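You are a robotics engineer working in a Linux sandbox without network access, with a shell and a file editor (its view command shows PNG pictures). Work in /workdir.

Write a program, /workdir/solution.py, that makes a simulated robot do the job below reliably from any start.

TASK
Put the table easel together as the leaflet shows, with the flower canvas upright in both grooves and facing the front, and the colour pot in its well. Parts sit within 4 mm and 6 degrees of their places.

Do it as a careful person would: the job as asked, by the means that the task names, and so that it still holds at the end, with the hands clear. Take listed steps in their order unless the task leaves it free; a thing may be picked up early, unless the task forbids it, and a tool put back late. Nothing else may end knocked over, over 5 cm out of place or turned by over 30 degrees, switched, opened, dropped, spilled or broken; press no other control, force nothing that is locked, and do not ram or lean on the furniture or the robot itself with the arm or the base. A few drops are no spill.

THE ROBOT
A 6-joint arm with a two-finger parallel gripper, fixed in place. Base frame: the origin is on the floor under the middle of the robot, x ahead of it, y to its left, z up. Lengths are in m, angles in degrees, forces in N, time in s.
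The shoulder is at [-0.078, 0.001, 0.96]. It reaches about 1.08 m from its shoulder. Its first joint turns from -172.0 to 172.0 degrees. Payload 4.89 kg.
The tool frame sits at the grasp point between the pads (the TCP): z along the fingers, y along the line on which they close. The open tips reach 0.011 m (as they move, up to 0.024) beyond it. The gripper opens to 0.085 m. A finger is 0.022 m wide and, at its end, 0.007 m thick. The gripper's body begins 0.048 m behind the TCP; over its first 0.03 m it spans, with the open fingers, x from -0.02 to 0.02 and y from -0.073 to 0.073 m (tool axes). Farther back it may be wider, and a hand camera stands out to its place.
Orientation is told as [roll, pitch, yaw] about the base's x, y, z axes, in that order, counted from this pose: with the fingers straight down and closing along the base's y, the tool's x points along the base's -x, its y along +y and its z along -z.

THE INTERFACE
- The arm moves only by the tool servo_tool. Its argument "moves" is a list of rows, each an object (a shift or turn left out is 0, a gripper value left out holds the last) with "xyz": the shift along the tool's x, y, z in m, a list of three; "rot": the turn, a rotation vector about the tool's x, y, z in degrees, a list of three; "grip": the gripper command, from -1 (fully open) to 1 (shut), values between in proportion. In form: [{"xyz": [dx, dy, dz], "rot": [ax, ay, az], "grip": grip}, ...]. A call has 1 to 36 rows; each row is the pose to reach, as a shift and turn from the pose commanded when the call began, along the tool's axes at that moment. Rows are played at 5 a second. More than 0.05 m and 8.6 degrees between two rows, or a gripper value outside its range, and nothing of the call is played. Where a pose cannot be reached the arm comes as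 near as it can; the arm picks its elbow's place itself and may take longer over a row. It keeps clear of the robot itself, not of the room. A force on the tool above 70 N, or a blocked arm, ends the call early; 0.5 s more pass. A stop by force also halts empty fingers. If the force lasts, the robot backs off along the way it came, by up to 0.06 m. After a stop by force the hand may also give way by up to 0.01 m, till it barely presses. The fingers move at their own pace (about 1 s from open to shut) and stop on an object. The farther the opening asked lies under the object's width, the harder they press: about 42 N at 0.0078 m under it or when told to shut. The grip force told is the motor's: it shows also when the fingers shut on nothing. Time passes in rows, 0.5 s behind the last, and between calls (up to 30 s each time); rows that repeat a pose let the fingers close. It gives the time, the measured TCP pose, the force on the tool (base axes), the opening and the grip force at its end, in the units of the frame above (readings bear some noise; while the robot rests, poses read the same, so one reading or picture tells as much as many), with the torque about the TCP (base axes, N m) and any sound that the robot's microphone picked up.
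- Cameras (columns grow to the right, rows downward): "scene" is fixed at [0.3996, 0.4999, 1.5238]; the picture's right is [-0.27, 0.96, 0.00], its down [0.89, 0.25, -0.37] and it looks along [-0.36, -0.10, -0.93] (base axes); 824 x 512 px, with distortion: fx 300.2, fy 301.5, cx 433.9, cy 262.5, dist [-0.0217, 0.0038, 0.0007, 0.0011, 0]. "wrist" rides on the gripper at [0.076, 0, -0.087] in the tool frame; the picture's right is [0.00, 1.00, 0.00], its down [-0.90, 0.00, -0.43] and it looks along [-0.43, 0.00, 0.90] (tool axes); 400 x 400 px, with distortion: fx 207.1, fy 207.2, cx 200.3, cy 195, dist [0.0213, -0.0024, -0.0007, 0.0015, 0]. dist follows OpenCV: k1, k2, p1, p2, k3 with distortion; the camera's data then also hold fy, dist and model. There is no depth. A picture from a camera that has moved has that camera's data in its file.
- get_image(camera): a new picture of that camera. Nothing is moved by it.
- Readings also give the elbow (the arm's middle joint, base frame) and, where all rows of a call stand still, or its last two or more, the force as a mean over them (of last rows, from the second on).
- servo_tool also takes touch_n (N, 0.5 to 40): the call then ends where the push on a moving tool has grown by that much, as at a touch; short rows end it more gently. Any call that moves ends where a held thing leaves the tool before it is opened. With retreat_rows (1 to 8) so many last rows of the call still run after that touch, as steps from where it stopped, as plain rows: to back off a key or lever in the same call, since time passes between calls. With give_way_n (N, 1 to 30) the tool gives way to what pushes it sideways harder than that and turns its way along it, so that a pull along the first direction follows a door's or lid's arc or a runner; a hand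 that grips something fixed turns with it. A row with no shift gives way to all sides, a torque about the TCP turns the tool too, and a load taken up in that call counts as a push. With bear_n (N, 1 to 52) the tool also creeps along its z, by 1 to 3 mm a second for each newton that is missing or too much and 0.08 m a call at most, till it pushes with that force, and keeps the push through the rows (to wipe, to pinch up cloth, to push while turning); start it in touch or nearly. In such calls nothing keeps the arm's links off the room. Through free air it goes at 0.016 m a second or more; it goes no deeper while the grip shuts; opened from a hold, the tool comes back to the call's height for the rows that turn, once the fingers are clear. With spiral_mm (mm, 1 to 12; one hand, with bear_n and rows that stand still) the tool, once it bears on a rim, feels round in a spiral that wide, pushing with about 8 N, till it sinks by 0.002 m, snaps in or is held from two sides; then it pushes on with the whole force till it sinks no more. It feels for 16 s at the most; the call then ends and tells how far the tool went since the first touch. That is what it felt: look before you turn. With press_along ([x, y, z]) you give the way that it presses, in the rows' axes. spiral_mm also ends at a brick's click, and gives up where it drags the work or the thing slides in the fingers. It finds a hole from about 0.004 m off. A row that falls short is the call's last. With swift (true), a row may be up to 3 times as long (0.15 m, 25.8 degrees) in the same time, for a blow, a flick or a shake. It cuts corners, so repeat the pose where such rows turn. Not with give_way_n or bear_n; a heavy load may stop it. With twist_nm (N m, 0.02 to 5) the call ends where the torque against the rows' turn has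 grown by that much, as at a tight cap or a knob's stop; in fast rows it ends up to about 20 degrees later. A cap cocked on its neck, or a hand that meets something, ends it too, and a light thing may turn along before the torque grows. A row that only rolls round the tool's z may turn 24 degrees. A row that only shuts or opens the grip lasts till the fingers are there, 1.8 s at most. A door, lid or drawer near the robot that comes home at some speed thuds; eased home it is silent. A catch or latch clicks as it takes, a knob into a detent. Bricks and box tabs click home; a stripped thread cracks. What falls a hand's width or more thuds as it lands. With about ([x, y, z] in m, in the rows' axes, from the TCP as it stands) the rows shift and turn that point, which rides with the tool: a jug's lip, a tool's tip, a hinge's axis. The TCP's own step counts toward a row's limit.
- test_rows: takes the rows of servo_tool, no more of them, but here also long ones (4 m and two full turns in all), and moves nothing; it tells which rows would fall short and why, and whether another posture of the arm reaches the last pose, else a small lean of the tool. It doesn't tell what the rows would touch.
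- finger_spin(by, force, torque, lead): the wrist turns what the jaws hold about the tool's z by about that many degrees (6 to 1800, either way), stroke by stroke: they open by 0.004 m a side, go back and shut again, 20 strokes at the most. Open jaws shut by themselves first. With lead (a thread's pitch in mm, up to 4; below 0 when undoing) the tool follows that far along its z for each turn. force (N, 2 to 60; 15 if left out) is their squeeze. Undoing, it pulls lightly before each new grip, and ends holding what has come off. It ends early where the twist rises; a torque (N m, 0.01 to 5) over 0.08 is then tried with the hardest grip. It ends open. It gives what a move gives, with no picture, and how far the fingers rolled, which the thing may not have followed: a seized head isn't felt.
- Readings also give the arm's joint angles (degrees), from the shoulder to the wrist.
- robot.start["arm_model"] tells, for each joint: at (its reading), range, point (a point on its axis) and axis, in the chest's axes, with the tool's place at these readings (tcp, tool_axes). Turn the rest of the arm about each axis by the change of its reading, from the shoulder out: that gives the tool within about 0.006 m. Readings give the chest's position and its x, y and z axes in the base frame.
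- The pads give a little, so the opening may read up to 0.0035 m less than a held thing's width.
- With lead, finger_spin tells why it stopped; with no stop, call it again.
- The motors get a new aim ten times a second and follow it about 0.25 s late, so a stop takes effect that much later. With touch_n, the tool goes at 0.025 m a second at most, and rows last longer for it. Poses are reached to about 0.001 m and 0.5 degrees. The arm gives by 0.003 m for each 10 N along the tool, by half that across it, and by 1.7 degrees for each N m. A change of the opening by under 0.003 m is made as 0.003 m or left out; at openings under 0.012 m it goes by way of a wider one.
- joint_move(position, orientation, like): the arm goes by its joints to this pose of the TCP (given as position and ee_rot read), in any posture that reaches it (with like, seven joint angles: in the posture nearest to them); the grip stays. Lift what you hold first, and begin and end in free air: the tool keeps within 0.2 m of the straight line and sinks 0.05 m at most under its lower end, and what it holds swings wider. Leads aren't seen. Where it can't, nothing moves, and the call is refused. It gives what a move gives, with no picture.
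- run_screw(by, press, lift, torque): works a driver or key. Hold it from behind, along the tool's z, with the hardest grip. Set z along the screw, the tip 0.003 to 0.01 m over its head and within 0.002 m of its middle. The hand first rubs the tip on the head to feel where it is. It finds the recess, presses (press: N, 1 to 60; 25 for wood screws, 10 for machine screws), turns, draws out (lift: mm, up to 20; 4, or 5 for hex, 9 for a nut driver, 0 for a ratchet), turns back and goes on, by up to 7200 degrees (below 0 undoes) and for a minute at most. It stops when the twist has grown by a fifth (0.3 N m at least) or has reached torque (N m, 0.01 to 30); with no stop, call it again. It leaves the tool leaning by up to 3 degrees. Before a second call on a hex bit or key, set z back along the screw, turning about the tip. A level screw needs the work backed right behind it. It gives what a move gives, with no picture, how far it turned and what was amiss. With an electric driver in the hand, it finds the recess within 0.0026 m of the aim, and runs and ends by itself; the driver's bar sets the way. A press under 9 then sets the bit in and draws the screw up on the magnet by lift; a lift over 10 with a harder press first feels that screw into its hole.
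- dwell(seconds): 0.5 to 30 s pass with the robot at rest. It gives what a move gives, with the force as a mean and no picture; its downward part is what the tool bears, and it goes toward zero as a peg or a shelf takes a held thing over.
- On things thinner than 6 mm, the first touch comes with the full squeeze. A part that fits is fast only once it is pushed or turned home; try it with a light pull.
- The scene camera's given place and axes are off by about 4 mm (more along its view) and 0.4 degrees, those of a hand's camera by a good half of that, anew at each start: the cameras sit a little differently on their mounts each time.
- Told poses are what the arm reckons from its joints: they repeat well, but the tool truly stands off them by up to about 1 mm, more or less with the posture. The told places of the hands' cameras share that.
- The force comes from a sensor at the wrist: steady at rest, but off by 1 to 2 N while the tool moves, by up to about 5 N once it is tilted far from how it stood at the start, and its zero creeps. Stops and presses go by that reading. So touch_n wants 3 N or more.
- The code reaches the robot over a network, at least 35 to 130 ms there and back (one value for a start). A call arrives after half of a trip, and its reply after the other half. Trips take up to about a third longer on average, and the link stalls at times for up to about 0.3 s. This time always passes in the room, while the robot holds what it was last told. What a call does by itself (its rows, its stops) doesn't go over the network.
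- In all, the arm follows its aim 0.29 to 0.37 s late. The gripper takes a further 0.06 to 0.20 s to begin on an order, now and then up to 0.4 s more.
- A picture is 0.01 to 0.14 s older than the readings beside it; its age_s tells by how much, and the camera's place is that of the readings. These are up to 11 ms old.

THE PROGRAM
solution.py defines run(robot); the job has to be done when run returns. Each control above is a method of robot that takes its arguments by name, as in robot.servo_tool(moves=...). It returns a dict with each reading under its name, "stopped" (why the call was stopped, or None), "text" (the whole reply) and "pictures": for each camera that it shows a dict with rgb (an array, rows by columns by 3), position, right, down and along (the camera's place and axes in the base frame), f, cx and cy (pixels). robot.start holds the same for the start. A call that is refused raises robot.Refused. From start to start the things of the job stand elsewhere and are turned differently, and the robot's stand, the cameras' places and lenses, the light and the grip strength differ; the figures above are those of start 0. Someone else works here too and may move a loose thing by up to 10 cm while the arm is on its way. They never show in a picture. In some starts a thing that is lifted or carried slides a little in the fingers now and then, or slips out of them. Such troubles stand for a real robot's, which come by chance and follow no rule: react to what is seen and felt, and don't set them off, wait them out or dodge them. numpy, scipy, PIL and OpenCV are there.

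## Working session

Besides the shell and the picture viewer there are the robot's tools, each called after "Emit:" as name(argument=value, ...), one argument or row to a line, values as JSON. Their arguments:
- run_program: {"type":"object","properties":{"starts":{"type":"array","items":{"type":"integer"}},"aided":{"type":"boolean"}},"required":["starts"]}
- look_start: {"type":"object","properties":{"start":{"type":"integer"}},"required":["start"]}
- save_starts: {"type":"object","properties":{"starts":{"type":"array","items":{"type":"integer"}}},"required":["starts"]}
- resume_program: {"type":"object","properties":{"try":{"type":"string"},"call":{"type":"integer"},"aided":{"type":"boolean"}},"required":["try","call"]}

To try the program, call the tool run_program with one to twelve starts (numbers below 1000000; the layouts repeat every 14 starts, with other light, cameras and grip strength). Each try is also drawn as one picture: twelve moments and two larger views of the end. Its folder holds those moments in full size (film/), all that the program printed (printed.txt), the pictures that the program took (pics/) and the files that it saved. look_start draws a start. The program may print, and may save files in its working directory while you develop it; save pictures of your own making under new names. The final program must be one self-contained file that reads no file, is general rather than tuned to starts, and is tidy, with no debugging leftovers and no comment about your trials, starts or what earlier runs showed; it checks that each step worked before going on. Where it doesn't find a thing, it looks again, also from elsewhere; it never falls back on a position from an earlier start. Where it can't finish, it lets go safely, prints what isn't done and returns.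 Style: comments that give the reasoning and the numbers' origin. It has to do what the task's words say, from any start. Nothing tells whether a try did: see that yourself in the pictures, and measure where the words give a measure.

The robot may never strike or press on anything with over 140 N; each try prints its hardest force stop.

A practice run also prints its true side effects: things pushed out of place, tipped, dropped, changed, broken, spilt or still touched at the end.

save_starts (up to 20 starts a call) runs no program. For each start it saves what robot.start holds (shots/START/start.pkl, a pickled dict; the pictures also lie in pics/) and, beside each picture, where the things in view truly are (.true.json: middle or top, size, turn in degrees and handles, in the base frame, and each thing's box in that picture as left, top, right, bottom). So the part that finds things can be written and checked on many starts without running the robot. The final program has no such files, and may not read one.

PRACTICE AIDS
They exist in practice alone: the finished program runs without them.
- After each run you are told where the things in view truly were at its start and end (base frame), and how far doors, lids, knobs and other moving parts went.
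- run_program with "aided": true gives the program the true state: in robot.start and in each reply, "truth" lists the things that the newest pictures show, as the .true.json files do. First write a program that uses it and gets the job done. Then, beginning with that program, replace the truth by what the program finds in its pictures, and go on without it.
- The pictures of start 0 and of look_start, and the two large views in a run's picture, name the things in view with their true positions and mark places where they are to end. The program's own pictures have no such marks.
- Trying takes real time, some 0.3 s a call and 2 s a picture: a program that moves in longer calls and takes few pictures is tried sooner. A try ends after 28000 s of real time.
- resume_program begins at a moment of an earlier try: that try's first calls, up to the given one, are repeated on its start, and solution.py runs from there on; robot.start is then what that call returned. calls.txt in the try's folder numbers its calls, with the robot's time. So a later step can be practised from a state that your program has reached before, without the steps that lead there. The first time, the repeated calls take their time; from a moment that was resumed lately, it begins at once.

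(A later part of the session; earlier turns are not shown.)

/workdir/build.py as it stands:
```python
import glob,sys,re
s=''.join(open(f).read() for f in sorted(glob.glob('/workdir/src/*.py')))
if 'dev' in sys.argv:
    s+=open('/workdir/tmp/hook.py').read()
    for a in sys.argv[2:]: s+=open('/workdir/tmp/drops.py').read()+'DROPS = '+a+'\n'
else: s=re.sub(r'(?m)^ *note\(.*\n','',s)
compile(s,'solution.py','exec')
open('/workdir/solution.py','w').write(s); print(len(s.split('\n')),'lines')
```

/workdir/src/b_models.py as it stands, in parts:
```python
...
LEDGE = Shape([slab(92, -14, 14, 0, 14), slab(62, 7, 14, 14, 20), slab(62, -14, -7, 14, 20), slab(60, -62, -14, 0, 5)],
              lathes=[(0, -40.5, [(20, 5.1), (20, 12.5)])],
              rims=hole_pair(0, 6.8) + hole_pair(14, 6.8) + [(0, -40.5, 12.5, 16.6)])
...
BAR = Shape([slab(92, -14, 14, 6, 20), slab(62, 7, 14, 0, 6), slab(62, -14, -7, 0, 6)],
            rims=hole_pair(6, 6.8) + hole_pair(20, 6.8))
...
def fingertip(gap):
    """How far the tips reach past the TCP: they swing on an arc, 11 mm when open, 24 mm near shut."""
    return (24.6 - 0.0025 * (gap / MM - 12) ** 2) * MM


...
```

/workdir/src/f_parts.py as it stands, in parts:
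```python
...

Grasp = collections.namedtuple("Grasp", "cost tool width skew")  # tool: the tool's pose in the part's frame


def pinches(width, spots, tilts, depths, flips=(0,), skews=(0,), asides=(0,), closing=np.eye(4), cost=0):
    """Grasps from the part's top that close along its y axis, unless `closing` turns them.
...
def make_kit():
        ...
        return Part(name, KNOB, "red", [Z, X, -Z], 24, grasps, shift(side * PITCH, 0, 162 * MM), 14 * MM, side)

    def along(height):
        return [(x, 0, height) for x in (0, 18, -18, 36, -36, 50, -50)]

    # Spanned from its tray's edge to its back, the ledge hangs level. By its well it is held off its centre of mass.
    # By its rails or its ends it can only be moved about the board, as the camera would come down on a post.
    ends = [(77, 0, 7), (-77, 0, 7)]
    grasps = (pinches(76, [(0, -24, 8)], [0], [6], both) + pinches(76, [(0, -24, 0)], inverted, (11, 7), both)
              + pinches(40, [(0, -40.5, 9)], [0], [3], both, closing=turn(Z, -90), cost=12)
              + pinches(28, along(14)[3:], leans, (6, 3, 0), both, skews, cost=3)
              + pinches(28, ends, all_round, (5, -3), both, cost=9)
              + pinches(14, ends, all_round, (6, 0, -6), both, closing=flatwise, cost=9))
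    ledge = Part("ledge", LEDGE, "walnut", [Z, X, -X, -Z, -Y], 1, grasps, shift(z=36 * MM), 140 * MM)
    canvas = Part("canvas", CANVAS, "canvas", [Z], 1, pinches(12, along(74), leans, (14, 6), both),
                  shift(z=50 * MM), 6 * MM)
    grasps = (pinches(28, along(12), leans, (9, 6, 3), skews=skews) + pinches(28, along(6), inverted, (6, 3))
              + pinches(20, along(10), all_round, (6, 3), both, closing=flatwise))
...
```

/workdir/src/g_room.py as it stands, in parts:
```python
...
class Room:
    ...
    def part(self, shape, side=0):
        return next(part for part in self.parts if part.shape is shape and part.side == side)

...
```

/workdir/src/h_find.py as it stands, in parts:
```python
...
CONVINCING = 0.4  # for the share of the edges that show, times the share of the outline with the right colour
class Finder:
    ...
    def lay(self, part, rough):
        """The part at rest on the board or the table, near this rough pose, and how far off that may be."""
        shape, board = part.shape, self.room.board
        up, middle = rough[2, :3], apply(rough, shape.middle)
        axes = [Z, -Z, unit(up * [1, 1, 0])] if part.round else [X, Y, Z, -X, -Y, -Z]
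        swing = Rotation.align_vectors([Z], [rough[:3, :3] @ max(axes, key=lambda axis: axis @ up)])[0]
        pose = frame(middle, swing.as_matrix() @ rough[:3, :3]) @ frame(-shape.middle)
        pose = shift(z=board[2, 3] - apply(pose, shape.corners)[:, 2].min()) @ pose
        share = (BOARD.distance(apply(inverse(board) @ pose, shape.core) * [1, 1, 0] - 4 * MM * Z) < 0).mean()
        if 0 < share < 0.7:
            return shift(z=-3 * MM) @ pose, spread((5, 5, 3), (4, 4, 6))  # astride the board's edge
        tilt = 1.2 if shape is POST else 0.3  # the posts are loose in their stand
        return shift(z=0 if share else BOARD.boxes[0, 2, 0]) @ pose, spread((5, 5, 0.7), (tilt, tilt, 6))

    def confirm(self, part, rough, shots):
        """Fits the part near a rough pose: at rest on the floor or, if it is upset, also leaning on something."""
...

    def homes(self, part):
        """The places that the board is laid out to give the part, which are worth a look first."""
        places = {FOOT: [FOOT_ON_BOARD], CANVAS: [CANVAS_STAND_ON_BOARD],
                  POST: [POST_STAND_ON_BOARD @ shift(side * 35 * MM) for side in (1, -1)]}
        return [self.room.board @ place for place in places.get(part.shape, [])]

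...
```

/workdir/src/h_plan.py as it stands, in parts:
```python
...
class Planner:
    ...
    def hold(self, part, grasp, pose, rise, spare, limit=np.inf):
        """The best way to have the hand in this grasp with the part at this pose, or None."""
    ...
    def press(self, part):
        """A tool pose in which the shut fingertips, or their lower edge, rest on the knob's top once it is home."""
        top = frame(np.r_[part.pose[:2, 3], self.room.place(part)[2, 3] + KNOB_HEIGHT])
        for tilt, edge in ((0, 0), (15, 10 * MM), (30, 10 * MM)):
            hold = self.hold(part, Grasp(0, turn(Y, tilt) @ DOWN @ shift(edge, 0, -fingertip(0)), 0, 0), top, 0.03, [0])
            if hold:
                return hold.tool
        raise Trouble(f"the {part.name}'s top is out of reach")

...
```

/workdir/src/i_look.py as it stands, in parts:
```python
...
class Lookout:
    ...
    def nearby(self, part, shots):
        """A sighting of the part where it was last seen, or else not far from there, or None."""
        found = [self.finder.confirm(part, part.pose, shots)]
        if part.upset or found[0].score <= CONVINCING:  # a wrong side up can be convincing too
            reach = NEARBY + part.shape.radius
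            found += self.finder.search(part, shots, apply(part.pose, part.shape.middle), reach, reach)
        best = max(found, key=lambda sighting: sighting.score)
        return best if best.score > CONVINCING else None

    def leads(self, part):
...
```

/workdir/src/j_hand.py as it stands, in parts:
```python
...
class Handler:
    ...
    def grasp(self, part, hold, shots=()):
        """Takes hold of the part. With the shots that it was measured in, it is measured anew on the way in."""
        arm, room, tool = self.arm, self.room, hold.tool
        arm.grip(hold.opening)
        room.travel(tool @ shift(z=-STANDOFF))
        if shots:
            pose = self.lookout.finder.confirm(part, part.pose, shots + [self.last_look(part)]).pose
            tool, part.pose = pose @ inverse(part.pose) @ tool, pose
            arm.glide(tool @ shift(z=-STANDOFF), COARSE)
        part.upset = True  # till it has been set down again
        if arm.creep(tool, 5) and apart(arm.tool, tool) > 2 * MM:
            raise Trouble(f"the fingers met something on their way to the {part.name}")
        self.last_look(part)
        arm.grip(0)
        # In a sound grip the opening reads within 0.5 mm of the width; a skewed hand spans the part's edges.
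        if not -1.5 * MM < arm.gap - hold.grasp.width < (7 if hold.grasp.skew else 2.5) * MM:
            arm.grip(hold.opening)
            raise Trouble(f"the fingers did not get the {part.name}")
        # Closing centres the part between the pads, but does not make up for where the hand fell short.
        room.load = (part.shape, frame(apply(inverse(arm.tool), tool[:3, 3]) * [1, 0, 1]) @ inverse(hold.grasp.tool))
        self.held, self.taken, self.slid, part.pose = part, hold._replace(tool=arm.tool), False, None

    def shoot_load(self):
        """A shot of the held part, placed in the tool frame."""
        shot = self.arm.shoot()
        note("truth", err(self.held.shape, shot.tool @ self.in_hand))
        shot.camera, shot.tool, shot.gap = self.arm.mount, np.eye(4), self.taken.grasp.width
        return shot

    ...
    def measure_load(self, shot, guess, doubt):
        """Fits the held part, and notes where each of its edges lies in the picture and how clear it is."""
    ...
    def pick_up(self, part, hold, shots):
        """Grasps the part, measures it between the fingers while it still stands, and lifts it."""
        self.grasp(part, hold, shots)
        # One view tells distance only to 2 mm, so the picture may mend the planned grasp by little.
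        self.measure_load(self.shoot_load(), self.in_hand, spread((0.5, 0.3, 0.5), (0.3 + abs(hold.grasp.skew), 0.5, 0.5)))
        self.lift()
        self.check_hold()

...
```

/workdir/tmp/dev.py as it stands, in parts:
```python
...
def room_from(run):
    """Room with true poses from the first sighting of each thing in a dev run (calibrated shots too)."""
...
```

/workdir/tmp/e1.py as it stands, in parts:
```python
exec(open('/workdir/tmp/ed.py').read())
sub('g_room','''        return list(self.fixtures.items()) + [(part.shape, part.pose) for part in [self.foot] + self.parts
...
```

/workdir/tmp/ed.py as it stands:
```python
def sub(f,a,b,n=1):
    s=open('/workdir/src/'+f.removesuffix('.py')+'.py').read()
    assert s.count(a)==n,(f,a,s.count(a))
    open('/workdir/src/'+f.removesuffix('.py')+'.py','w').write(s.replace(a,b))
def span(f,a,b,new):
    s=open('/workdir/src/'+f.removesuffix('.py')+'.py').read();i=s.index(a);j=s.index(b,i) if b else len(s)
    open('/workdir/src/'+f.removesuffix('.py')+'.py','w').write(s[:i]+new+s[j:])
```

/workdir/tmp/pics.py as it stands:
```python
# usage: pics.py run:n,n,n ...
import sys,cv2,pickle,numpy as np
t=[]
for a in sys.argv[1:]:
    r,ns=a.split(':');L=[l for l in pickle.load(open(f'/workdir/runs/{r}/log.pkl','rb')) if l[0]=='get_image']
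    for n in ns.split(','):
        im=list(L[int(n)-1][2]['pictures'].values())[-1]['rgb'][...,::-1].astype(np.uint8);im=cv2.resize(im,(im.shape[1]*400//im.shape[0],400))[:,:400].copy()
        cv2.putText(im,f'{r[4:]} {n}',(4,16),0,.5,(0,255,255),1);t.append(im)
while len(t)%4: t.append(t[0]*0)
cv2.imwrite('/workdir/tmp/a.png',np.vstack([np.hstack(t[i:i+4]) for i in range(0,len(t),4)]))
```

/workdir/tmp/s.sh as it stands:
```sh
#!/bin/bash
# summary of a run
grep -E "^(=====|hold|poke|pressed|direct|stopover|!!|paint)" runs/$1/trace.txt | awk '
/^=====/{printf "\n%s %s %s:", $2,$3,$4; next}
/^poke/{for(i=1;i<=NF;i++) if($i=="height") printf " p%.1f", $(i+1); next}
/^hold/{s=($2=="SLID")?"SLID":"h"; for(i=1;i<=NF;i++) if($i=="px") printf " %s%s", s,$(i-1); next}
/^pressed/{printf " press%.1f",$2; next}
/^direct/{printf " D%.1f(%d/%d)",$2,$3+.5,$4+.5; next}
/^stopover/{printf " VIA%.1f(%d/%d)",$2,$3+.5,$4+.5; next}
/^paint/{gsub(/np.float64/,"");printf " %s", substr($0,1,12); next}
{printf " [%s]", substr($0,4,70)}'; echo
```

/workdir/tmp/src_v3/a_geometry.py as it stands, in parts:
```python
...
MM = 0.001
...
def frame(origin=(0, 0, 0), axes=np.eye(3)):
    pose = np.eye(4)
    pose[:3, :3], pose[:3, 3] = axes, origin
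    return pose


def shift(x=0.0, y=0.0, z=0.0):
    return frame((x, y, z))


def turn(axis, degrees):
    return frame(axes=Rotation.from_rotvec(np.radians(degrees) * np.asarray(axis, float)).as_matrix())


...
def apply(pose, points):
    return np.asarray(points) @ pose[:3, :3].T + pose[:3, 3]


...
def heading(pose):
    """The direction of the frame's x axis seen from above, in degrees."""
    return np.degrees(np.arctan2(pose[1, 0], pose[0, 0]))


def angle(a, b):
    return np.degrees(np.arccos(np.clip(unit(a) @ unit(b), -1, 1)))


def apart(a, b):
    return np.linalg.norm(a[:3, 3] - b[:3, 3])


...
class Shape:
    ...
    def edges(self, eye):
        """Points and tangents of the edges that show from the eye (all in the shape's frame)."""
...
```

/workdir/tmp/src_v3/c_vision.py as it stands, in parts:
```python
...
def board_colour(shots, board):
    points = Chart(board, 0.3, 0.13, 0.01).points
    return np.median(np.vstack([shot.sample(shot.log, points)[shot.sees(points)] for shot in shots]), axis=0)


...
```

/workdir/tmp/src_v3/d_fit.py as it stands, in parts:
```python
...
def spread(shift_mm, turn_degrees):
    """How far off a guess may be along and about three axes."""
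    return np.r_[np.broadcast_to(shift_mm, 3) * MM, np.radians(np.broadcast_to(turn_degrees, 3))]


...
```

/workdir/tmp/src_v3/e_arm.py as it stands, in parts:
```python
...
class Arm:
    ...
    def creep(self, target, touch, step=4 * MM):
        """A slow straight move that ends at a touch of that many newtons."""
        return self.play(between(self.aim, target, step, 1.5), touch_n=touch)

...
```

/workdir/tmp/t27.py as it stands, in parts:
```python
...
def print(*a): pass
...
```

```bash
cd /workdir && cat > tmp/e40.py <<'EOF'
exec(open('/workdir/tmp/ed.py').read())
sub('f_parts','''Grasp = collections.namedtuple("Grasp", "cost tool width skew")  # tool: the tool's pose in the part's frame
''','''# tool: the tool's pose in the part's frame; graze: how much deeper the tips go, though they may then touch the floor
Grasp = collections.namedtuple("Grasp", "cost tool width skew graze", defaults=(0, 0))
''')
sub('f_parts','''    grasps = (pinches(76, [(0, -24, 8)], [0], [6], both) + pinches(76, [(0, -24, 0)], inverted, (11, 7), both)
''','''    # The tray's edge is 5 mm high, and a pad climbs over it unless it gets well over 3 mm of that.
    grasps = ([grasp._replace(graze=2 * MM) for grasp in pinches(76, [(0, -24, 8)], [0], [6], both)]
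              + pinches(76, [(0, -24, 0)], inverted, (11, 7), both)
''')
sub('h_plan','''@ shift(edge, 0, -fingertip(0)), 0, 0), top''','''@ shift(edge, 0, -fingertip(0)), 0), top''')
sub('j_hand','''        if arm.creep(tool, 5) and apart(arm.tool, tool) > 2 * MM:
''','''        if arm.creep(tool @ shift(z=hold.grasp.graze), 5) and apart(arm.tool, tool) > 2 * MM:
''')
sub('j_hand','''        # In a sound grip the opening reads within 0.5 mm of the width; a skewed hand spans the part's edges.
        if not -1.5 * MM < arm.gap - hold.grasp.width''','''        # In a sound grip the opening reads within 0.5 mm of the width, or 2 mm less with a pad on the ledge's well.
        # A skewed hand spans the part's edges.
        if not -2.6 * MM < arm.gap - hold.grasp.width''')
sub('j_hand','''        self.measure_load(self.shoot_load(), self.in_hand, spread((0.5, 0.3, 0.5), (0.3 + abs(hold.grasp.skew), 0.5, 0.5)))
''','''        aside = 0.3 + abs(self.arm.gap - hold.grasp.width) / MM / 2
        doubt = spread((0.5, aside, 0.5), (0.3 + abs(hold.grasp.skew), 0.5, 0.5))
        self.measure_load(self.shoot_load(), self.in_hand, doubt)
''')
sub('h_find','''        if 0 < share < 0.7:
            return shift(z=-3 * MM) @ pose, spread((5, 5, 3), (4, 4, 6))  # astride the board's edge
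''','''        if 0 < share < 0.7:  # astride the board's edge it may slope, by as much as an earlier fit has found
            return rough if swing.magnitude() > np.radians(2) else shift(z=-3 * MM) @ pose, spread((5, 5, 3), (4, 4, 6))
''')
sub('h_find','''    def homes(self, part):''','''    def centre_lengthwise(self, part, sighting, shots):
        """The best of the sighting and its like further along the part: long edges agree all the same when it is off."""
        if part.shape not in (LEDGE, BAR) or sighting.score > 0.85:
            return sighting
        shifted = [self.confirm(part, sighting.pose @ shift(x * MM), shots) for x in (-30, -20, -10, 10, 20, 30)]
        return max([sighting] + shifted, key=lambda other: other.score)

    def homes(self, part):''')
sub('i_look','''        return best if best.score > CONVINCING else None
''','''        return self.finder.centre_lengthwise(part, best, shots) if best.score > CONVINCING else None
''')
EOF
python3 tmp/e40.py && cat > tmp/t40.py <<'EOF'
exec(open('/workdir/tmp/dev.py').read())
arm,room,S=room_from('023_start100')
F=Finder(room,board_colour(S[2:5],room.board))
bar=room.part(BAR)
def show(s): print('%.2f'%s.score, apply(s.pose,BAR.middle)*1000, angle(s.pose[:3,2],Z), heading(s.pose))
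t=time.time()
p=frame([.6453,.4982,.7586])@frame(-BAR.middle);sh=S[54:56]
s=F.confirm(bar,p,sh);show(s);show(F.centre_lengthwise(bar,s,sh));print(time.time()-t)
for tilt in (10,-10):
  p=frame([.7855,.6435,.7561])@turn(Z,115.6)@turn(Y,tilt)@frame(-BAR.middle);sh=S[47:49]
  s=F.confirm(bar,p,sh);show(s);s=F.centre_lengthwise(bar,s,sh);show(s);show(F.confirm(bar,s.pose,S[47:50]))
EOF
python3 tmp/t40.py
```

```text
0.67 [657.387 498.115 758.692] 0.03577063756840689 -0.5083677918853946
0.95 [671.02  497.959 758.795] 0.04602672236287378 -0.4717865454434011
0.4456806182861328
0.95 [785.216 643.688 756.717] 10.356282253556465 115.57626281536182
0.95 [785.216 643.688 756.717] 10.356282253556465 115.57626281536182
0.94 [784.868 643.386 757.243] 11.071324157464435 115.74552002983154
0.95 [785.264 643.582 756.716] 10.517977872059744 115.7662823494435
0.95 [785.264 643.582 756.716] 10.517977872059744 115.7662823494435
0.94 [784.869 643.385 757.243] 11.07133811080358 115.74646555144601
```

```bash
cd /workdir && python3 build.py dev && python3 -c "import ast;ast.parse(open('solution.py').read())" && echo ok
```

```text
2006 lines
ok
```

Emit:
run_program(
  starts=[106,107,108,109,110,111,112,113,114,115],
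)

```text
start 106: the program ran to its end; ended at 629 s after 263 calls; force stops 0; side effects: none; picture: runs/024_start106/film.png
truly, at the start (base frame, m): easel post middle [0.355, 0.577, 0.834], turned 0.0 degrees; post knob middle [0.182, 0.561, 0.754], turned 11.0 degrees; easel post middle [0.285, 0.577, 0.834], turned 0.0 degrees; post knob middle [0.468, 0.664, 0.752], turned -178.0 degrees; easel ledge middle [0.373, 0.368, 0.759], turned -159.0 degrees; flower canvas middle [0.785, 0.552, 0.794], turned -90.0 degrees; clamp bar middle [0.848, 0.417, 0.759], turned 28.0 degrees; sealed colour pot middle [0.527, 0.404, 0.769], turned 36.0 degrees
truly, at the end (base frame, m): easel post middle [0.617, 0.547, 0.84], turned -27.0 degrees; post knob middle [0.617, 0.547, 0.925], turned 42.0 degrees; easel post middle [0.473, 0.547, 0.84], turned -15.0 degrees; post knob middle [0.473, 0.547, 0.925], turned 9.0 degrees; easel ledge middle [0.545, 0.523, 0.795], turned 0.0 degrees; flower canvas middle [0.545, 0.547, 0.844], turned 0.0 degrees; clamp bar middle [0.546, 0.547, 0.893], turned 0.0 degrees; sealed colour pot middle [0.544, 0.506, 0.81], turned 96.0 degrees; easel foot middle [0.545, 0.539, 0.767], turned 0.0 degrees; easel work board middle [0.545, 0.487, 0.759], turned 0.0 degrees; painting shirt middle [0.486, 0.835, 0.776], its own corners (two of the hem, then the upper outer ends) [[0.49, 0.756, 0.745], [0.482, 0.828, 0.745], [0.584, 0.884, 0.745], [0.409, 0.78, 0.745]], the middle of its top edge [0.509, 0.919, 0.749], 21% lying open; washing tub middle [0.495, 0.832, 0.782], turned 0.0 degrees
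The easel is together.

start 107: the program ran to its end; ended at 1285 s after 443 calls; force stops 0; side effects: none; picture: runs/024_start107/film.png
truly, at the start (base frame, m): easel post middle [0.405, 0.627, 0.834], turned 0.0 degrees; post knob middle [0.267, 0.521, 0.763], turned -18.0 degrees; easel post middle [0.335, 0.627, 0.834], turned 0.0 degrees; post knob middle [0.487, 0.708, 0.752], turned 7.0 degrees; easel ledge middle [0.395, 0.443, 0.759], turned 0.0 degrees; flower canvas middle [0.835, 0.602, 0.794], turned -90.0 degrees; clamp bar middle [0.795, 0.447, 0.759], turned 0.0 degrees; sealed colour pot middle [0.595, 0.447, 0.769], turned 0.0 degrees
truly, at the end (base frame, m): easel post middle [0.667, 0.597, 0.84], turned -15.0 degrees; post knob middle [0.267, 0.521, 0.763], turned -18.0 degrees; easel post middle [0.523, 0.597, 0.84], turned -15.0 degrees; post knob middle [0.487, 0.708, 0.752], turned 7.0 degrees; easel ledge middle [0.596, 0.573, 0.795], turned 0.0 degrees; flower canvas middle [0.595, 0.597, 0.844], turned 0.0 degrees; clamp bar middle [0.595, 0.597, 0.893], turned 0.0 degrees; sealed colour pot middle [0.595, 0.447, 0.769], turned 0.0 degrees; easel foot middle [0.595, 0.589, 0.767], turned 0.0 degrees; easel work board middle [0.595, 0.537, 0.759], turned 0.0 degrees; painting shirt middle [0.536, 0.885, 0.776], its own corners (two of the hem, then the upper outer ends) [[0.54, 0.806, 0.745], [0.532, 0.878, 0.745], [0.634, 0.934, 0.745], [0.459, 0.83, 0.745]], the middle of its top edge [0.559, 0.969, 0.749], 21% lying open; washing tub middle [0.545, 0.882, 0.782], turned 0.0 degrees
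Trouble: the canvas is not to be found.
Trouble: the canvas is not to be found.
Trouble: found no place to look from.
Trouble: found no place to look from.
Trouble: found no place to look from.
Trouble: found no place to look from.
Not done: the easel lacks its canvas, right knob, left knob, colour pot.

start 108: the program ran to its end; ended at 604 s after 267 calls; force stops 0; side effects: none; picture: runs/024_start108/film.png
truly, at the start (base frame, m): easel post middle [0.355, 0.677, 0.834], turned 0.0 degrees; post knob middle [0.166, 0.644, 0.754], turned -109.0 degrees; easel post middle [0.285, 0.677, 0.834], turned 0.0 degrees; post knob middle [0.347, 0.575, 0.763], turned -155.0 degrees; easel ledge middle [0.345, 0.493, 0.759], turned 0.0 degrees; flower canvas middle [0.785, 0.652, 0.794], turned -90.0 degrees; clamp bar middle [0.841, 0.495, 0.759], turned 21.0 degrees; sealed colour pot middle [0.532, 0.503, 0.769], turned -77.0 degrees
truly, at the end (base frame, m): easel post middle [0.617, 0.647, 0.84], turned -12.0 degrees; post knob middle [0.617, 0.646, 0.925], turned 129.0 degrees; easel post middle [0.474, 0.647, 0.84], turned -13.0 degrees; post knob middle [0.474, 0.646, 0.925], turned -140.0 degrees; easel ledge middle [0.546, 0.622, 0.795], turned 0.0 degrees; flower canvas middle [0.545, 0.647, 0.844], turned 0.0 degrees; clamp bar middle [0.546, 0.646, 0.893], turned 0.0 degrees; sealed colour pot middle [0.546, 0.606, 0.81], turned -18.0 degrees; easel foot middle [0.545, 0.639, 0.767], turned 0.0 degrees; easel work board middle [0.545, 0.587, 0.759], turned 0.0 degrees
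truly, parts that move: white kit box right front ear turns from 90 (shut) to 0 (open) degrees: -0 at the start, -0 to -0 on the way, -0 at the end; white kit box right side turns from 90 (shut) to 0 (open) degrees: 0 at the start, 0 to 0 on the way, 0 at the end; white kit box right back ear turns from 90 (shut) to 0 (open) degrees: 0 at the start, 0 to 0 on the way, 0 at the end; white kit box right lid wing turns from 90 (shut) to 0 (open) degrees: 0 at the start, 0 to 0 on the way, 0 at the end; white kit box inner wall turns from 90 (shut) to 0 (open) degrees: -0 at the start, -0 to -0 on the way, -0 at the end
The easel is together.

start 109: the program ran to its end; ended at 565 s after 254 calls; force stops 0; side effects: none; picture: runs/024_start109/film.png
truly, at the start (base frame, m): easel post middle [0.355, 0.627, 0.834], turned 0.0 degrees; post knob middle [0.263, 0.673, 0.763], turned 171.0 degrees; easel post middle [0.285, 0.627, 0.834], turned 0.0 degrees; post knob middle [0.318, 0.582, 0.763], turned -80.0 degrees; easel ledge middle [0.345, 0.443, 0.759], turned 0.0 degrees; flower canvas middle [0.785, 0.602, 0.794], turned -90.0 degrees; clamp bar middle [0.836, 0.449, 0.759], turned -32.0 degrees; sealed colour pot middle [0.555, 0.449, 0.769], turned 74.0 degrees
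truly, at the end (base frame, m): easel post middle [0.617, 0.597, 0.84], turned -15.0 degrees; post knob middle [0.617, 0.596, 0.925], turned 156.0 degrees; easel post middle [0.473, 0.597, 0.84], turned -15.0 degrees; post knob middle [0.473, 0.597, 0.925], turned -110.0 degrees; easel ledge middle [0.545, 0.573, 0.795], turned 0.0 degrees; flower canvas middle [0.547, 0.596, 0.844], turned 0.0 degrees; clamp bar middle [0.546, 0.596, 0.893], turned 0.0 degrees; sealed colour pot middle [0.545, 0.556, 0.81], turned 134.0 degrees; easel foot middle [0.545, 0.589, 0.767], turned 0.0 degrees; easel work board middle [0.545, 0.537, 0.759], turned 0.0 degrees; painting shirt middle [0.486, 0.885, 0.776], its own corners (two of the hem, then the upper outer ends) [[0.49, 0.806, 0.745], [0.482, 0.878, 0.745], [0.584, 0.934, 0.745], [0.409, 0.83, 0.745]], the middle of its top edge [0.509, 0.969, 0.749], 21% lying open; washing tub middle [0.495, 0.882, 0.782], turned 0.0 degrees
truly, parts that move: white kit box right front ear turns from 90 (shut) to 0 (open) degrees: -0 at the start, -0 to -0 on the way, -0 at the end; white kit box right side turns from 90 (shut) to 0 (open) degrees: 0 at the start, 0 to 0 on the way, 0 at the end; white kit box right back ear turns from 90 (shut) to 0 (open) degrees: 0 at the start, 0 to 0 on the way, 0 at the end; white kit box right lid wing turns from 90 (shut) to 0 (open) degrees: 0 at the start, 0 to 0 on the way, 0 at the end; white kit box inner wall turns from 90 (shut) to 0 (open) degrees: -0 at the start, -0 to -0 on the way, -0 at the end; white kit box front wall turns from 90 (shut) to 0 (open) degrees: -0 at the start, -0 to -0 on the way, -0 at the end
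The easel is together.

start 110: the program ran to its end; ended at 651 s after 272 calls; force stops 0; side effects: none; picture: runs/024_start110/film.png
truly, at the start (base frame, m): easel post middle [0.305, 0.627, 0.834], turned 0.0 degrees; post knob middle [0.213, 0.59, 0.763], turned 92.0 degrees; easel post middle [0.235, 0.627, 0.834], turned 0.0 degrees; post knob middle [0.499, 0.718, 0.754], turned 75.0 degrees; easel ledge middle [0.302, 0.401, 0.759], turned 16.0 degrees; flower canvas middle [0.735, 0.602, 0.794], turned -90.0 degrees; clamp bar middle [0.782, 0.469, 0.759], turned 11.0 degrees; sealed colour pot middle [0.495, 0.447, 0.769], turned 0.0 degrees
truly, at the end (base frame, m): easel post middle [0.567, 0.597, 0.84], turned -15.0 degrees; post knob middle [0.423, 0.596, 0.925], turned 37.0 degrees; easel post middle [0.423, 0.596, 0.84], turned -14.0 degrees; post knob middle [0.567, 0.597, 0.925], turned -87.0 degrees; easel ledge middle [0.495, 0.572, 0.795], turned 0.0 degrees; flower canvas middle [0.495, 0.595, 0.844], turned 0.0 degrees; clamp bar middle [0.496, 0.596, 0.893], turned 0.0 degrees; sealed colour pot middle [0.495, 0.555, 0.81], turned 60.0 degrees; easel foot middle [0.495, 0.589, 0.767], turned 0.0 degrees; easel work board middle [0.495, 0.537, 0.759], turned 0.0 degrees; painting shirt middle [0.436, 0.885, 0.776], its own corners (two of the hem, then the upper outer ends) [[0.44, 0.806, 0.745], [0.432, 0.878, 0.745], [0.534, 0.934, 0.745], [0.359, 0.83, 0.745]], the middle of its top edge [0.459, 0.969, 0.749], 21% lying open
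truly, parts that move: white kit box right back ear turns from 90 (shut) to 0 (open) degrees: 0 at the start, 0 to 0 on the way, 0 at the end; white kit box right lid wing turns from 90 (shut) to 0 (open) degrees: 0 at the start, 0 to 0 on the way, 0 at the end; white kit box back wall turns from 90 (shut) to 0 (open) degrees: -0 at the start, -0 to -0 on the way, -0 at the end; white kit box right front ear turns from 90 (shut) to 0 (open) degrees: -0 at the start, -0 to -0 on the way, -0 at the end; white kit box right side turns from 90 (shut) to 0 (open) degrees: 0 at the start, 0 to 0 on the way, 0 at the end; white kit box inner wall turns from 90 (shut) to 0 (open) degrees: -0 at the start, -0 to -0 on the way, -0 at the end
Trouble: the left knob does not sit in the fingers as it should.
The easel is together.

start 111: the program ran to its end; ended at 493 s after 177 calls; force stops 0; side effects: none; picture: runs/024_start111/film.png
truly, at the start (base frame, m): easel post middle [0.482, 0.617, 0.834], turned -45.0 degrees; post knob middle [0.313, 0.708, 0.754], turned -163.0 degrees; easel post middle [0.433, 0.666, 0.834], turned -45.0 degrees; post knob middle [0.578, 0.646, 0.754], turned -173.0 degrees; easel ledge middle [0.36, 0.464, 0.759], turned 124.0 degrees; flower canvas middle [0.769, 0.295, 0.794], turned -135.0 degrees; clamp bar middle [0.864, 0.27, 0.759], turned 53.0 degrees; sealed colour pot middle [0.489, 0.355, 0.769], turned -45.0 degrees; easel work board middle [0.553, 0.419, 0.759], turned -45.0 degrees; easel foot middle [0.59, 0.456, 0.767], turned -45.0 degrees
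truly, at the end (base frame, m): easel post middle [0.519, 0.34, 0.755], turned 14.0 degrees; easel post middle [0.502, 0.534, 0.84], turned -63.0 degrees; post knob middle [0.578, 0.646, 0.754], turned -173.0 degrees; easel ledge middle [0.365, 0.446, 0.759], turned -44.0 degrees; flower canvas middle [0.768, 0.296, 0.794], turned -135.0 degrees; clamp bar middle [0.864, 0.271, 0.759], turned 53.0 degrees; sealed colour pot middle [0.489, 0.356, 0.769], turned -45.0 degrees; easel foot middle [0.54, 0.474, 0.767], turned -52.0 degrees; easel work board middle [0.552, 0.42, 0.759], turned -45.0 degrees; painting shirt middle [0.757, 0.707, 0.776], its own corners (two of the hem, then the upper outer ends) [[0.704, 0.648, 0.745], [0.75, 0.704, 0.745], [0.861, 0.672, 0.745], [0.664, 0.722, 0.745]], the middle of its top edge [0.833, 0.75, 0.749], 21% lying open
truly, parts that move: white kit box right side turns from 90 (shut) to 0 (open) degrees: 0 at the start, 0 to 0 on the way, 0 at the end; white kit box right front ear turns from 90 (shut) to 0 (open) degrees: -0 at the start, -0 to -0 on the way, -0 at the end; white kit box right back ear turns from 90 (shut) to 0 (open) degrees: 0 at the start, 0 to 0 on the way, 0 at the end
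Trouble: the ledge slipped out of the fingers.
Trouble: the fingers met something on their way to the right post.
Trouble: the easel is no longer to be seen.
Giving up: the easel is no longer to be seen.
Not done: the easel lacks its right post, ledge, canvas, clamp bar, right knob, left knob, colour pot.

start 112: the program ran to its end; ended at 578 s after 261 calls; force stops 0; side effects: none; picture: runs/024_start112/film.png
truly, at the start (base frame, m): easel post middle [0.355, 0.677, 0.834], turned 0.0 degrees; post knob middle [0.231, 0.562, 0.763], turned 74.0 degrees; easel post middle [0.285, 0.677, 0.834], turned 0.0 degrees; post knob middle [0.338, 0.644, 0.763], turned -180.0 degrees; easel ledge middle [0.345, 0.493, 0.759], turned 0.0 degrees; flower canvas middle [0.785, 0.652, 0.794], turned -90.0 degrees; clamp bar middle [0.797, 0.495, 0.759], turned 163.0 degrees; sealed colour pot middle [0.545, 0.497, 0.769], turned 0.0 degrees
truly, at the end (base frame, m): easel post middle [0.617, 0.647, 0.84], turned -15.0 degrees; post knob middle [0.473, 0.647, 0.925], turned 120.0 degrees; easel post middle [0.473, 0.647, 0.84], turned -15.0 degrees; post knob middle [0.617, 0.646, 0.925], turned 91.0 degrees; easel ledge middle [0.545, 0.623, 0.795], turned 0.0 degrees; flower canvas middle [0.545, 0.647, 0.844], turned 0.0 degrees; clamp bar middle [0.545, 0.648, 0.893], turned -180.0 degrees; sealed colour pot middle [0.545, 0.607, 0.81], turned 61.0 degrees; easel foot middle [0.545, 0.639, 0.767], turned 0.0 degrees; easel work board middle [0.545, 0.587, 0.759], turned 0.0 degrees; painting shirt middle [0.486, 0.935, 0.776], its own corners (two of the hem, then the upper outer ends) [[0.49, 0.856, 0.745], [0.482, 0.928, 0.745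], [0.584, 0.984, 0.745], [0.409, 0.88, 0.745]], the middle of its top edge [0.509, 1.019, 0.749], 21% lying open; washing tub middle [0.495, 0.932, 0.782], turned 0.0 degrees
truly, parts that move: white kit box right front ear turns from 90 (shut) to 0 (open) degrees: -0 at the start, -0 to -0 on the way, -0 at the end; white kit box right side turns from 90 (shut) to 0 (open) degrees: 0 at the start, 0 to 0 on the way, 0 at the end; white kit box right back ear turns from 90 (shut) to 0 (open) degrees: 0 at the start, 0 to 0 on the way, 0 at the end; white kit box right lid wing turns from 90 (shut) to 0 (open) degrees: 0 at the start, 0 to 0 on the way, 0 at the end; white kit box front wall turns from 90 (shut) to 0 (open) degrees: -0 at the start, -0 to -0 on the way, -0 at the end; white kit box inner wall turns from 90 (shut) to 0 (open) degrees: -0 at the start, -0 to -0 on the way, -0 at the end
The easel is together.

start 113: the program ran to its end; ended at 715 s after 314 calls; force stops 0; side effects: none; picture: runs/024_start113/film.png
truly, at the start (base frame, m): easel post middle [0.305, 0.527, 0.834], turned 0.0 degrees; post knob middle [0.122, 0.365, 0.754], turned 95.0 degrees; easel post middle [0.235, 0.527, 0.834], turned 0.0 degrees; post knob middle [0.313, 0.616, 0.754], turned 66.0 degrees; easel ledge middle [0.254, 0.349, 0.759], turned 108.0 degrees; flower canvas middle [0.735, 0.502, 0.794], turned -90.0 degrees; clamp bar middle [0.761, 0.353, 0.759], turned -5.0 degrees; sealed colour pot middle [0.495, 0.347, 0.769], turned 0.0 degrees
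truly, at the end (base frame, m): easel post middle [0.567, 0.497, 0.84], turned 3.0 degrees; post knob middle [0.423, 0.498, 0.925], turned 140.0 degrees; easel post middle [0.423, 0.497, 0.84], turned -11.0 degrees; post knob middle [0.57, 0.502, 0.932], turned -69.0 degrees; easel ledge middle [0.495, 0.473, 0.795], turned 0.0 degrees; flower canvas middle [0.496, 0.497, 0.844], turned 0.0 degrees; clamp bar middle [0.496, 0.497, 0.893], turned 0.0 degrees; sealed colour pot middle [0.495, 0.456, 0.81], turned 62.0 degrees; easel foot middle [0.495, 0.489, 0.767], turned 0.0 degrees; easel work board middle [0.495, 0.437, 0.759], turned 0.0 degrees; painting shirt middle [0.436, 0.785, 0.776], its own corners (two of the hem, then the upper outer ends) [[0.44, 0.706, 0.745], [0.432, 0.778, 0.745], [0.534, 0.834, 0.745], [0.359, 0.73, 0.745]], the middle of its top edge [0.459, 0.869, 0.749], 21% lying open
Trouble: the right knob is no longer where it was.
Trouble: the right post sits off its place, where the fingers can't get at it.
Not done: the right knob sits off its place.

start 114: the program ran to its end; ended at 645 s after 283 calls; force stops 0; side effects: none; picture: runs/024_start114/film.png
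truly, at the start (base frame, m): easel post middle [0.255, 0.677, 0.834], turned 0.0 degrees; post knob middle [0.152, 0.73, 0.763], turned 147.0 degrees; easel post middle [0.185, 0.677, 0.834], turned 0.0 degrees; post knob middle [0.289, 0.76, 0.752], turned 174.0 degrees; easel ledge middle [0.245, 0.493, 0.759], turned 0.0 degrees; flower canvas middle [0.685, 0.652, 0.794], turned -90.0 degrees; sealed colour pot middle [0.425, 0.482, 0.769], turned -77.0 degrees
truly, at the end (base frame, m): easel post middle [0.517, 0.647, 0.84], turned -30.0 degrees; post knob middle [0.517, 0.646, 0.925], turned 147.0 degrees; easel post middle [0.373, 0.647, 0.84], turned -15.0 degrees; post knob middle [0.373, 0.647, 0.925], turned 54.0 degrees; easel ledge middle [0.445, 0.622, 0.795], turned 0.0 degrees; flower canvas middle [0.446, 0.646, 0.844], turned 0.0 degrees; clamp bar middle [0.446, 0.646, 0.893], turned -180.0 degrees; sealed colour pot middle [0.446, 0.606, 0.81], turned -32.0 degrees; easel foot middle [0.445, 0.639, 0.767], turned 0.0 degrees; easel work board middle [0.445, 0.587, 0.759], turned 0.0 degrees
The easel is together.

start 115: the program ran to its end; ended at 525 s after 241 calls; force stops 0; side effects: none; picture: runs/024_start115/film.png
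truly, at the start (base frame, m): easel post middle [0.255, 0.727, 0.834], turned 0.0 degrees; post knob middle [0.133, 0.759, 0.763], turned -151.0 degrees; easel post middle [0.185, 0.727, 0.834], turned 0.0 degrees; post knob middle [0.254, 0.652, 0.763], turned 119.0 degrees; easel ledge middle [0.183, 0.545, 0.759], turned 171.0 degrees; flower canvas middle [0.685, 0.702, 0.794], turned -90.0 degrees; clamp bar middle [0.757, 0.584, 0.759], turned -113.0 degrees; sealed colour pot middle [0.465, 0.548, 0.769], turned 171.0 degrees
truly, at the end (base frame, m): easel post middle [0.517, 0.697, 0.84], turned -14.0 degrees; post knob middle [0.517, 0.696, 0.925], turned 171.0 degrees; easel post middle [0.373, 0.697, 0.84], turned -15.0 degrees; post knob middle [0.373, 0.697, 0.925], turned 134.0 degrees; easel ledge middle [0.446, 0.672, 0.795], turned 0.0 degrees; flower canvas middle [0.445, 0.697, 0.844], turned 0.0 degrees; clamp bar middle [0.446, 0.697, 0.893], turned 179.0 degrees; sealed colour pot middle [0.446, 0.656, 0.81], turned -145.0 degrees; easel foot middle [0.445, 0.689, 0.767], turned 0.0 degrees; easel work board middle [0.445, 0.637, 0.759], turned 0.0 degrees; painting shirt middle [0.386, 0.985, 0.776], its own corners (two of the hem, then the upper outer ends) [[0.39, 0.906, 0.745], [0.382, 0.978, 0.745], [0.484, 1.034, 0.745], [0.309, 0.93, 0.745]], the middle of its top edge [0.409, 1.069, 0.749], 21% lying open; washing tub middle [0.395, 0.982, 0.782], turned 0.0 degrees
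The easel is together.
```

```bash
cd /workdir && for s in 107 111 113 110; do echo "--- $s"; tmp/s.sh 024_start$s; done; grep -n -B3 -A22 "judge canvas" runs/024_start107/trace.txt | grep -E "judge (canvas|clamp)|misfit canvas|=====" | sed -n '8,50p' | cut -c1-150
```

```text
--- 107

mount right post: D0.0(0/0) h0.00 h0.00 p-0.4
mount left post: D0.0(0/0) h0.01 h0.01 p0.0
mount ledge 0: D4.3(0/0) h0.00 h0.00 p0.3
mount canvas 0: paint [(0.25 VIA5.0(30/30) h0.04 SLID0.19 paint [(0.11 D0.1(0/0) h0.01 h0.04 p0.7
mount clamp bar: D0.1(0/0) h0.02 h0.03 p-0.4
mount canvas 0: [Trouble: the canvas is not to be found.] [Trouble: the canvas is not to be found.]
mount canvas 0: [Trouble: found no place to look from.]
mount canvas 0: [Trouble: found no place to look from.]
mount canvas 0: [Trouble: found no place to look from.]
mount canvas 0: [Trouble: found no place to look from.] [Not done: the easel lacks its canvas, right knob, left knob, colour po]
--- 111

mount right post: D0.0(0/0) h0.01 h0.02 p0.5
mount left post: D0.0(0/0) h0.00 h0.00 p0.0
mount ledge 0: D4.7(0/0) h0.00 SLID0.53 [Trouble: the ledge slipped out of the fingers.]
mount right post: VIA6.1(4/0) h0.03 h0.01 D10.0(45/45) [Trouble: the fingers met something on their way to the right post.] [Trouble: the easel is no longer to be seen.] [Giving up: the easel is no longer to be seen.] [Not done: the easel lacks its right post, ledge, canvas, clamp bar, ri]
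--- 113

mount right post: D0.1(0/0) h0.00 h0.00 p-0.1
mount left post: D0.1(0/0) h0.01 h0.07 p2.2
mount ledge 0: D4.5(0/0) h0.00 h0.00 p0.0
mount canvas 0: paint [(0.18 D0.7(0/0) h0.00 h0.06 p-0.1
mount clamp bar: D0.1(0/0) h0.02 h0.01 p0.2
mount right knob: D3.2(15/15) [Trouble: the right knob is no longer where it was.]
mount right knob: D1.3(0/0) h0.00 SLID0.25 p18.0 p15.4 p15.3 press11.7 press8.6 press8.6
correct right knob: press8.3 press8.2 press8.0
correct clamp bar:
correct right knob: press8.1 press7.9 press7.9
correct right post: [Trouble: the right post sits off its place, where the fingers can't ge]
correct clamp bar:
mount left knob: D0.9(0/0) h0.01 h0.00 p9.7 p6.6 press7.1 press1.0
mount colour pot: D1.7(0/0) h0.08 SLID0.33 p-0.3 [Not done: the right knob sits off its place.]
--- 110

mount right post: D0.0(0/0) h0.01 h0.00 p0.2
mount left post: D0.0(0/0) h0.01 h0.00 p-0.1
mount ledge 0: D4.3(0/0) h0.00 h0.00 p0.2
mount canvas 0: paint [(0.21 D1.5(15/15) h0.00 h0.02 p-0.2
mount clamp bar: D0.2(0/0) h0.00 h0.00 p0.2
mount right knob: D13.0(15/15) h0.00 h0.03 p9.5 p5.7 press5.6 press1.4
mount left knob: D1.5(0/0) h0.00 SLID0.30 [Trouble: the left knob does not sit in the fingers as it should.]
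mount left knob: D0.8(0/0) h0.00 h0.00 p10.2 p8.1 press9.4 press1.0
mount colour pot: D2.3(0/0) h0.03 h0.01 p0.4 [The easel is together.]
60-judge clamp bar [96.2 80.7] [96.1 93.3] at [795.2 446.8 758.2] tilt 0.1 yaw 0.1
61-judge clamp bar [80.6 61.1] [90.5 88.6] at [808.3 446.7 758.5] tilt 0.1 yaw 0.1
62-judge clamp bar [78.6 56.3] [92.7 84. ] at [821.1 446.7 758.5] tilt 0.0 yaw 0.2
63-judge clamp bar [78.7 55.7] [93.  83.9] at [821.3 446.8 758.4] tilt 0.0 yaw 0.1
67-===== mount right post 1
237:judge canvas [85.1 94.5] [90.  99.2] at [834.9 601.9 793.6] tilt 0.1 yaw -89.9
238-judge clamp bar [98.2] [96.4] at [795.  446.1 758.6] tilt 0.1 yaw 0.1
244:judge canvas [96.7] [100.] at [835.1 601.2 793.6] tilt 0.4 yaw -89.8
245:judge canvas [85.5 94.9 90.8] [ 90.4  99.2 100. ] at [835.  602.  793.4] tilt 0.2 yaw -89.9
249:judge canvas [93.9] [100.] at [835.1 601.3 793.6] tilt 0.3 yaw -89.9
253:judge canvas [90.7] [93.9] at [ 1.   0.  45.2] tilt 150.0 yaw -180.0
264:judge canvas [89.1] [68.6] at [-3.9 -0.1 48.3] tilt 145.3 yaw 179.9
274:judge canvas [91.7 96.3] [99.9 48.7] at [490.7 444.2 794.6] tilt 0.1 yaw 30.2
275-judge clamp bar [96.3] [96.2] at [795.5 447.4 759. ] tilt 0.0 yaw 0.1
284:judge canvas [94.4] [100.] at [491.6 444.3 794. ] tilt 0.4 yaw 30.0
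285:judge canvas [91.7 81.5 91.8] [ 99.9  48.  100. ] at [490.8 444.1 794.3] tilt 0.3 yaw 30.2
289:judge canvas [80.3] [97.1] at [491.5 444.6 794.1] tilt 0.3 yaw 30.2
293:judge canvas [78.2] [79.5] at [-0.3 -0.1 39.4] tilt 179.8 yaw 179.9
320:judge canvas [92.6 93.6] [39.2 20.4] at [594.2 597.1 843.8] tilt 0.2 yaw 0.3
321-misfit canvas 0.18 [-0.5  0.5 -0.2]
322-===== mount clamp bar 0
327-judge clamp bar [94.2 93.2] [95.8 95.9] at [795.  446.6 758.7] tilt 0.1 yaw 0.1
333-judge clamp bar [95.7] [94.9] at [794.8 446.6 758.5] tilt 0.5 yaw 0.0
334-judge clamp bar [94.5 93.8 92.5] [95.9 96.  94.8] at [794.9 446.6 758.7] tilt 0.1 yaw 0.1
338-judge clamp bar [90.] [95.4] at [794.5 446.8 758.6] tilt 0.5 yaw 0.2
342-judge clamp bar [90.2] [94.7] at [ 0.1  0.1 16.7] tilt 179.8 yaw 180.0
370:judge canvas [90.9 92.2] [19.9 27.5] at [594.4 597.5 844. ] tilt 0.0 yaw 0.2
371-judge clamp bar [95.1 94.6] [75.2 80.2] at [594.2 597.6 892.8] tilt 0.3 yaw 0.3
378:judge canvas [91.3 89.1] [11.1 21.8] at [594.2 597.2 843.9] tilt 0.0 yaw 0.1
384:judge canvas [79.8 79.8] [29.3 28.8] at [594.3 597.  843.9] tilt 0.0 yaw 0.1
385-===== mount canvas 0
395:judge canvas [37.  64.8] [2.6 5.1] at [824.8 595.4 793.8] tilt 0.1 yaw -90.1
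396:judge canvas [24.7 73.5] [1.7 4.9] at [831.1 597.7 791.4] tilt 7.2 yaw -90.7
397:judge canvas [22.6] [26.6] at [1061.4  399.4  784.9] tilt 0.0 yaw 43.1
398:judge canvas [67.7 45.9] [21.2 18.6] at [382.3 642.8 793.9] tilt 0.0 yaw -0.0
399:judge canvas [46.9 22. ] [18.2  0.1] at [379.7 647.5 866.4] tilt 6.9 yaw -0.0
400:judge canvas [92.6 93.  87.2] [30.2 16.5 19.8] at [594.  597.8 843.2] tilt 0.1 yaw 0.2
401:judge canvas [44.1 55.  18.9] [77.1 79.6 88.8] at [587.2 719.2 815.7] tilt 118.2 yaw -172.6
402:judge canvas [53.5 49.6 44.6] [94.5 83.4 60.4] at [584.8 734.9 819.2] tilt 50.8 yaw -177.7
403:judge canvas [46.4 47.1 32.4] [80.1 72.4 82.2] at [585.4 719.7 803.2] tilt 137.7 yaw -166.2
404:judge canvas [37.2 62.9 59.5] [83.  93.4 86. ] at [595.1 724.8 820.8] tilt 19.0 yaw -171.3
405:judge canvas [65.7 39.  44.7] [77.9 74.1 65.4] at [569.  695.  837.7] tilt 90.6 yaw 90.4
406:judge canvas [43.2 67.7 57.2] [83.7 94.4 90.7] at [593.9 728.7 815.7] tilt 165.7 yaw -179.9
```

```bash
cd /workdir && sed -n '310,385p' runs/024_start107/trace.txt | grep picture; python3 tmp/pics.py 024_start107:41,42,50,51,58,59,61,63; cat src/c_vision.py
```

```text
   #143 picture 53
   #145 picture 54
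   #147 picture 55
   #149 picture 56
   #152 picture 57
   #155 picture 58
   #157 picture 59
   #159 picture 60
   #161 picture 61
   #169 picture 62
   #171 picture 63
   #173 picture 64
   #175 picture 65
   #177 picture 66
   #179 picture 67


# ----------------------------------------------------------------------------
# Pictures
# ----------------------------------------------------------------------------

def camera_frame(picture):
    axes = np.array([picture["right"], picture["down"], picture["along"]]).T
    return frame(picture["position"], Rotation.from_matrix(axes).as_matrix())


class Shot:
    """A picture freed of its lens distortion, with the place it was taken from."""

    def __init__(self, picture, camera, tool=None, gap=None):
        self.camera, self.tool, self.gap = camera, tool, gap
        self.focal = np.array([picture["f"], picture.get("fy", picture["f"])])
        self.centre = np.array([picture["cx"], picture["cy"]])
        self.size = np.array(picture["rgb"].shape[1::-1])
        matrix = np.array([[self.focal[0], 0, self.centre[0]], [0, self.focal[1], self.centre[1]], [0, 0, 1]])
        maps = cv2.initUndistortRectifyMap(matrix, np.array(picture.get("dist", np.zeros(5))), None, matrix,
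                                           tuple(self.size), cv2.CV_32FC1)
        self.rgb = cv2.remap(np.asarray(picture["rgb"], np.float32), *maps, cv2.INTER_CUBIC,
                             borderMode=cv2.BORDER_REPLICATE).clip(0, 255)
        # In logarithms, brightness and colour cast are mere offsets.
        self.log = np.log(cv2.GaussianBlur(self.rgb, (0, 0), 0.7) + 6)
        self.masks = {}  # material: its likeness in each pixel, once worked out

    @property
    def eye(self):
        return self.camera[:3, 3]

    def project(self, points):
        local = apply(inverse(self.camera), points)
        return local[..., :2] / np.maximum(local[..., 2:], 1e-4) * self.focal + self.centre

    def sees(self, points, others=(), border=5):
        """Which points lie in the picture, hidden neither by the hand nor by the other (shape, pose)s."""
        pixels = self.project(points)
        seen = ((pixels > border) & (pixels < self.size - 1 - border)).all(-1)
        covers = [(shape, pose, -0.7 * MM) for shape, pose in others]
        if self.tool is not None:
            covers.append((hand(self.gap)[0], self.tool, 1 * MM))
        for shape, pose, margin in covers:
            back = inverse(pose)
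            seen[seen] = ~shape.hides(apply(back, points[seen]), apply(back, self.eye), margin)
        return seen

    def sample(self, image, points):
        pixels = self.project(points).clip(-1, 1e4).astype(np.float32)
        return cv2.remap(image, pixels[..., 0], pixels[..., 1], cv2.INTER_LINEAR, borderMode=cv2.BORDER_REPLICATE)


def ramp(values, low, high):
    return np.clip((values - low) / (high - low), 0, 1).astype(np.float32)


def warmth(shot):
    """Red over blue: about 0.7 higher on the pine board than on the grey table or the floor."""
    warm = shot.log[..., 0] - shot.log[..., 2]
    return ramp(warm - np.percentile(warm[shot.log[..., 1] > np.log(60)], 25), 0.15, 0.5)


def board_colour(shots, board):
    points = Chart(board, 0.3, 0.13, 0.01).points
    return np.median(np.vstack([shot.sample(shot.log, points)[shot.sees(points)] for shot in shots]), axis=0)


def likeness(shot, white_point, material):
    """How much each pixel looks like the material (0 to 1), judged against the board's colour.

    Typical (red, blue, light) from hand-camera pictures: board (0, 0, 0), table (-0.25, 0.37, -0.2),
    beech (0.13, -0.13, -0.45), walnut (0.15, 0.03, -0.7), knob (0.95, 0.3, -1.1),
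    pot lid (-0.16, 0.32, -0.8), canvas (-0.09, 0.22, -0.15).
    """
    colour = shot.log - white_point
    light = colour[..., 1]
    red, blue = colour[..., 0] - light, colour[..., 2] - light
    scarlet = ramp(red, 0.4, 0.65)
    off_line = red + 0.62 * blue  # the board, the table and their blends all have this near 0
    if material == "red":
        return scarlet
    if material == "walnut":
        return ramp(off_line, 0.06, 0.12) * ramp(blue, 0.34, 0.24) * ramp(light, -0.15, -0.4) * (1 - scarlet)
    if material == "beech":
        return ramp(blue, -0.02, -0.08) * ramp(off_line, 0.16, 0.1)
    if material == "pot":
        return ramp(blue, 0.1, 0.22) * ramp(red, -0.24, -0.2) * ramp(light, -0.2, -0.5) * (1 - scarlet)
    return ramp(blue, 0.06, 0.14) * ramp(red, -0.23, -0.18) * ramp(light, -0.9, -0.6)


# ----------------------------------------------------------------------------
# Coarse search: pictures are laid flat on a level plane and matched with footprints
# ----------------------------------------------------------------------------

class Chart:
    """A level grid of square cells round the origin of a frame."""

    def __init__(self, pose, half_x, half_y, cell):
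        self.pose, self.cell = pose, cell
        xs, ys = (np.arange(-round(half / cell), round(half / cell) + 1) * cell for half in (half_x, half_y))
        self.local = np.stack([*np.meshgrid(xs, ys), np.zeros((len(ys), len(xs)))], -1)
        self.points = apply(pose, self.local)

    def paint(self, shots, feature, others=()):
        """The feature's mean over the shots in each cell, and the number of shots that see the cell."""
        total, count = np.zeros((2, *self.points.shape[:2]), np.float32)
        for shot in shots:
            seen = shot.sees(self.points, others)
            total += seen * shot.sample(feature(shot), self.points)
            count += seen
        return total / np.maximum(count, 1), count

    def match(self, values, known, footprint, radius, band, yaws):
        """The best score in each cell, and its yaw: how much more of the feature lies on the
        footprint than in a band round it. Unseen cells count for half a miss."""
        stamp = Chart(np.eye(4), radius + band, radius + band, self.cell).local
        best, best_yaw = np.full(values.shape, -np.inf), np.zeros(values.shape)
        signed = np.where(known, values - 0.5, 0).astype(np.float32)
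        for yaw in yaws:
            inside = footprint(apply(turn(Z, -yaw), stamp))
            around = ~inside & (ndimage.distance_transform_edt(~inside) * self.cell <= band)
            kernel = inside / inside.sum() - around / around.sum()
            score = cv2.filter2D(signed, -1, kernel.astype(np.float32), borderType=cv2.BORDER_CONSTANT)
            best_yaw[score > best] = yaw
            best = np.maximum(best, score)
        return best, best_yaw

    def peaks(self, score, yaw, count, spacing):
        """The highest local maxima as (score, pose)."""
        top = np.argwhere(score == ndimage.maximum_filter(score, 2 * round(spacing / self.cell) + 1))
        top = sorted(map(tuple, top), key=lambda cell: -score[cell])[:count]
        return [(score[cell], self.pose @ frame(self.local[cell]) @ turn(Z, yaw[cell])) for cell in top]


def guess_board(shots):
    """The likeliest place of the work board within the arm's reach, as (score, pose)."""
    chart = Chart(shift(z=USUAL_BOARD_HEIGHT), 1.2, 1.2, 0.01)
    values, count = chart.paint(shots, warmth)
    score, yaw = chart.match(values, count > 0, lambda points: BOARD.distance(points - 4 * MM * Z) < 0,
                             BOARD.radius, 0.025, range(0, 180, 3))
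    score, pose = chart.peaks(score, yaw, 1, 0.1)[0]
    # The board is laid out for whoever stands in front of it.
    return score, pose if pose[:2, 1] @ pose[:2, 3] > 0 else pose @ turn(Z, 180)
```

```bash
cd /workdir && python3 tmp/pics.py 024_start107:41,42,53,54,62,63,66,67 024_start106:47,48
```

```text
(no output)
```

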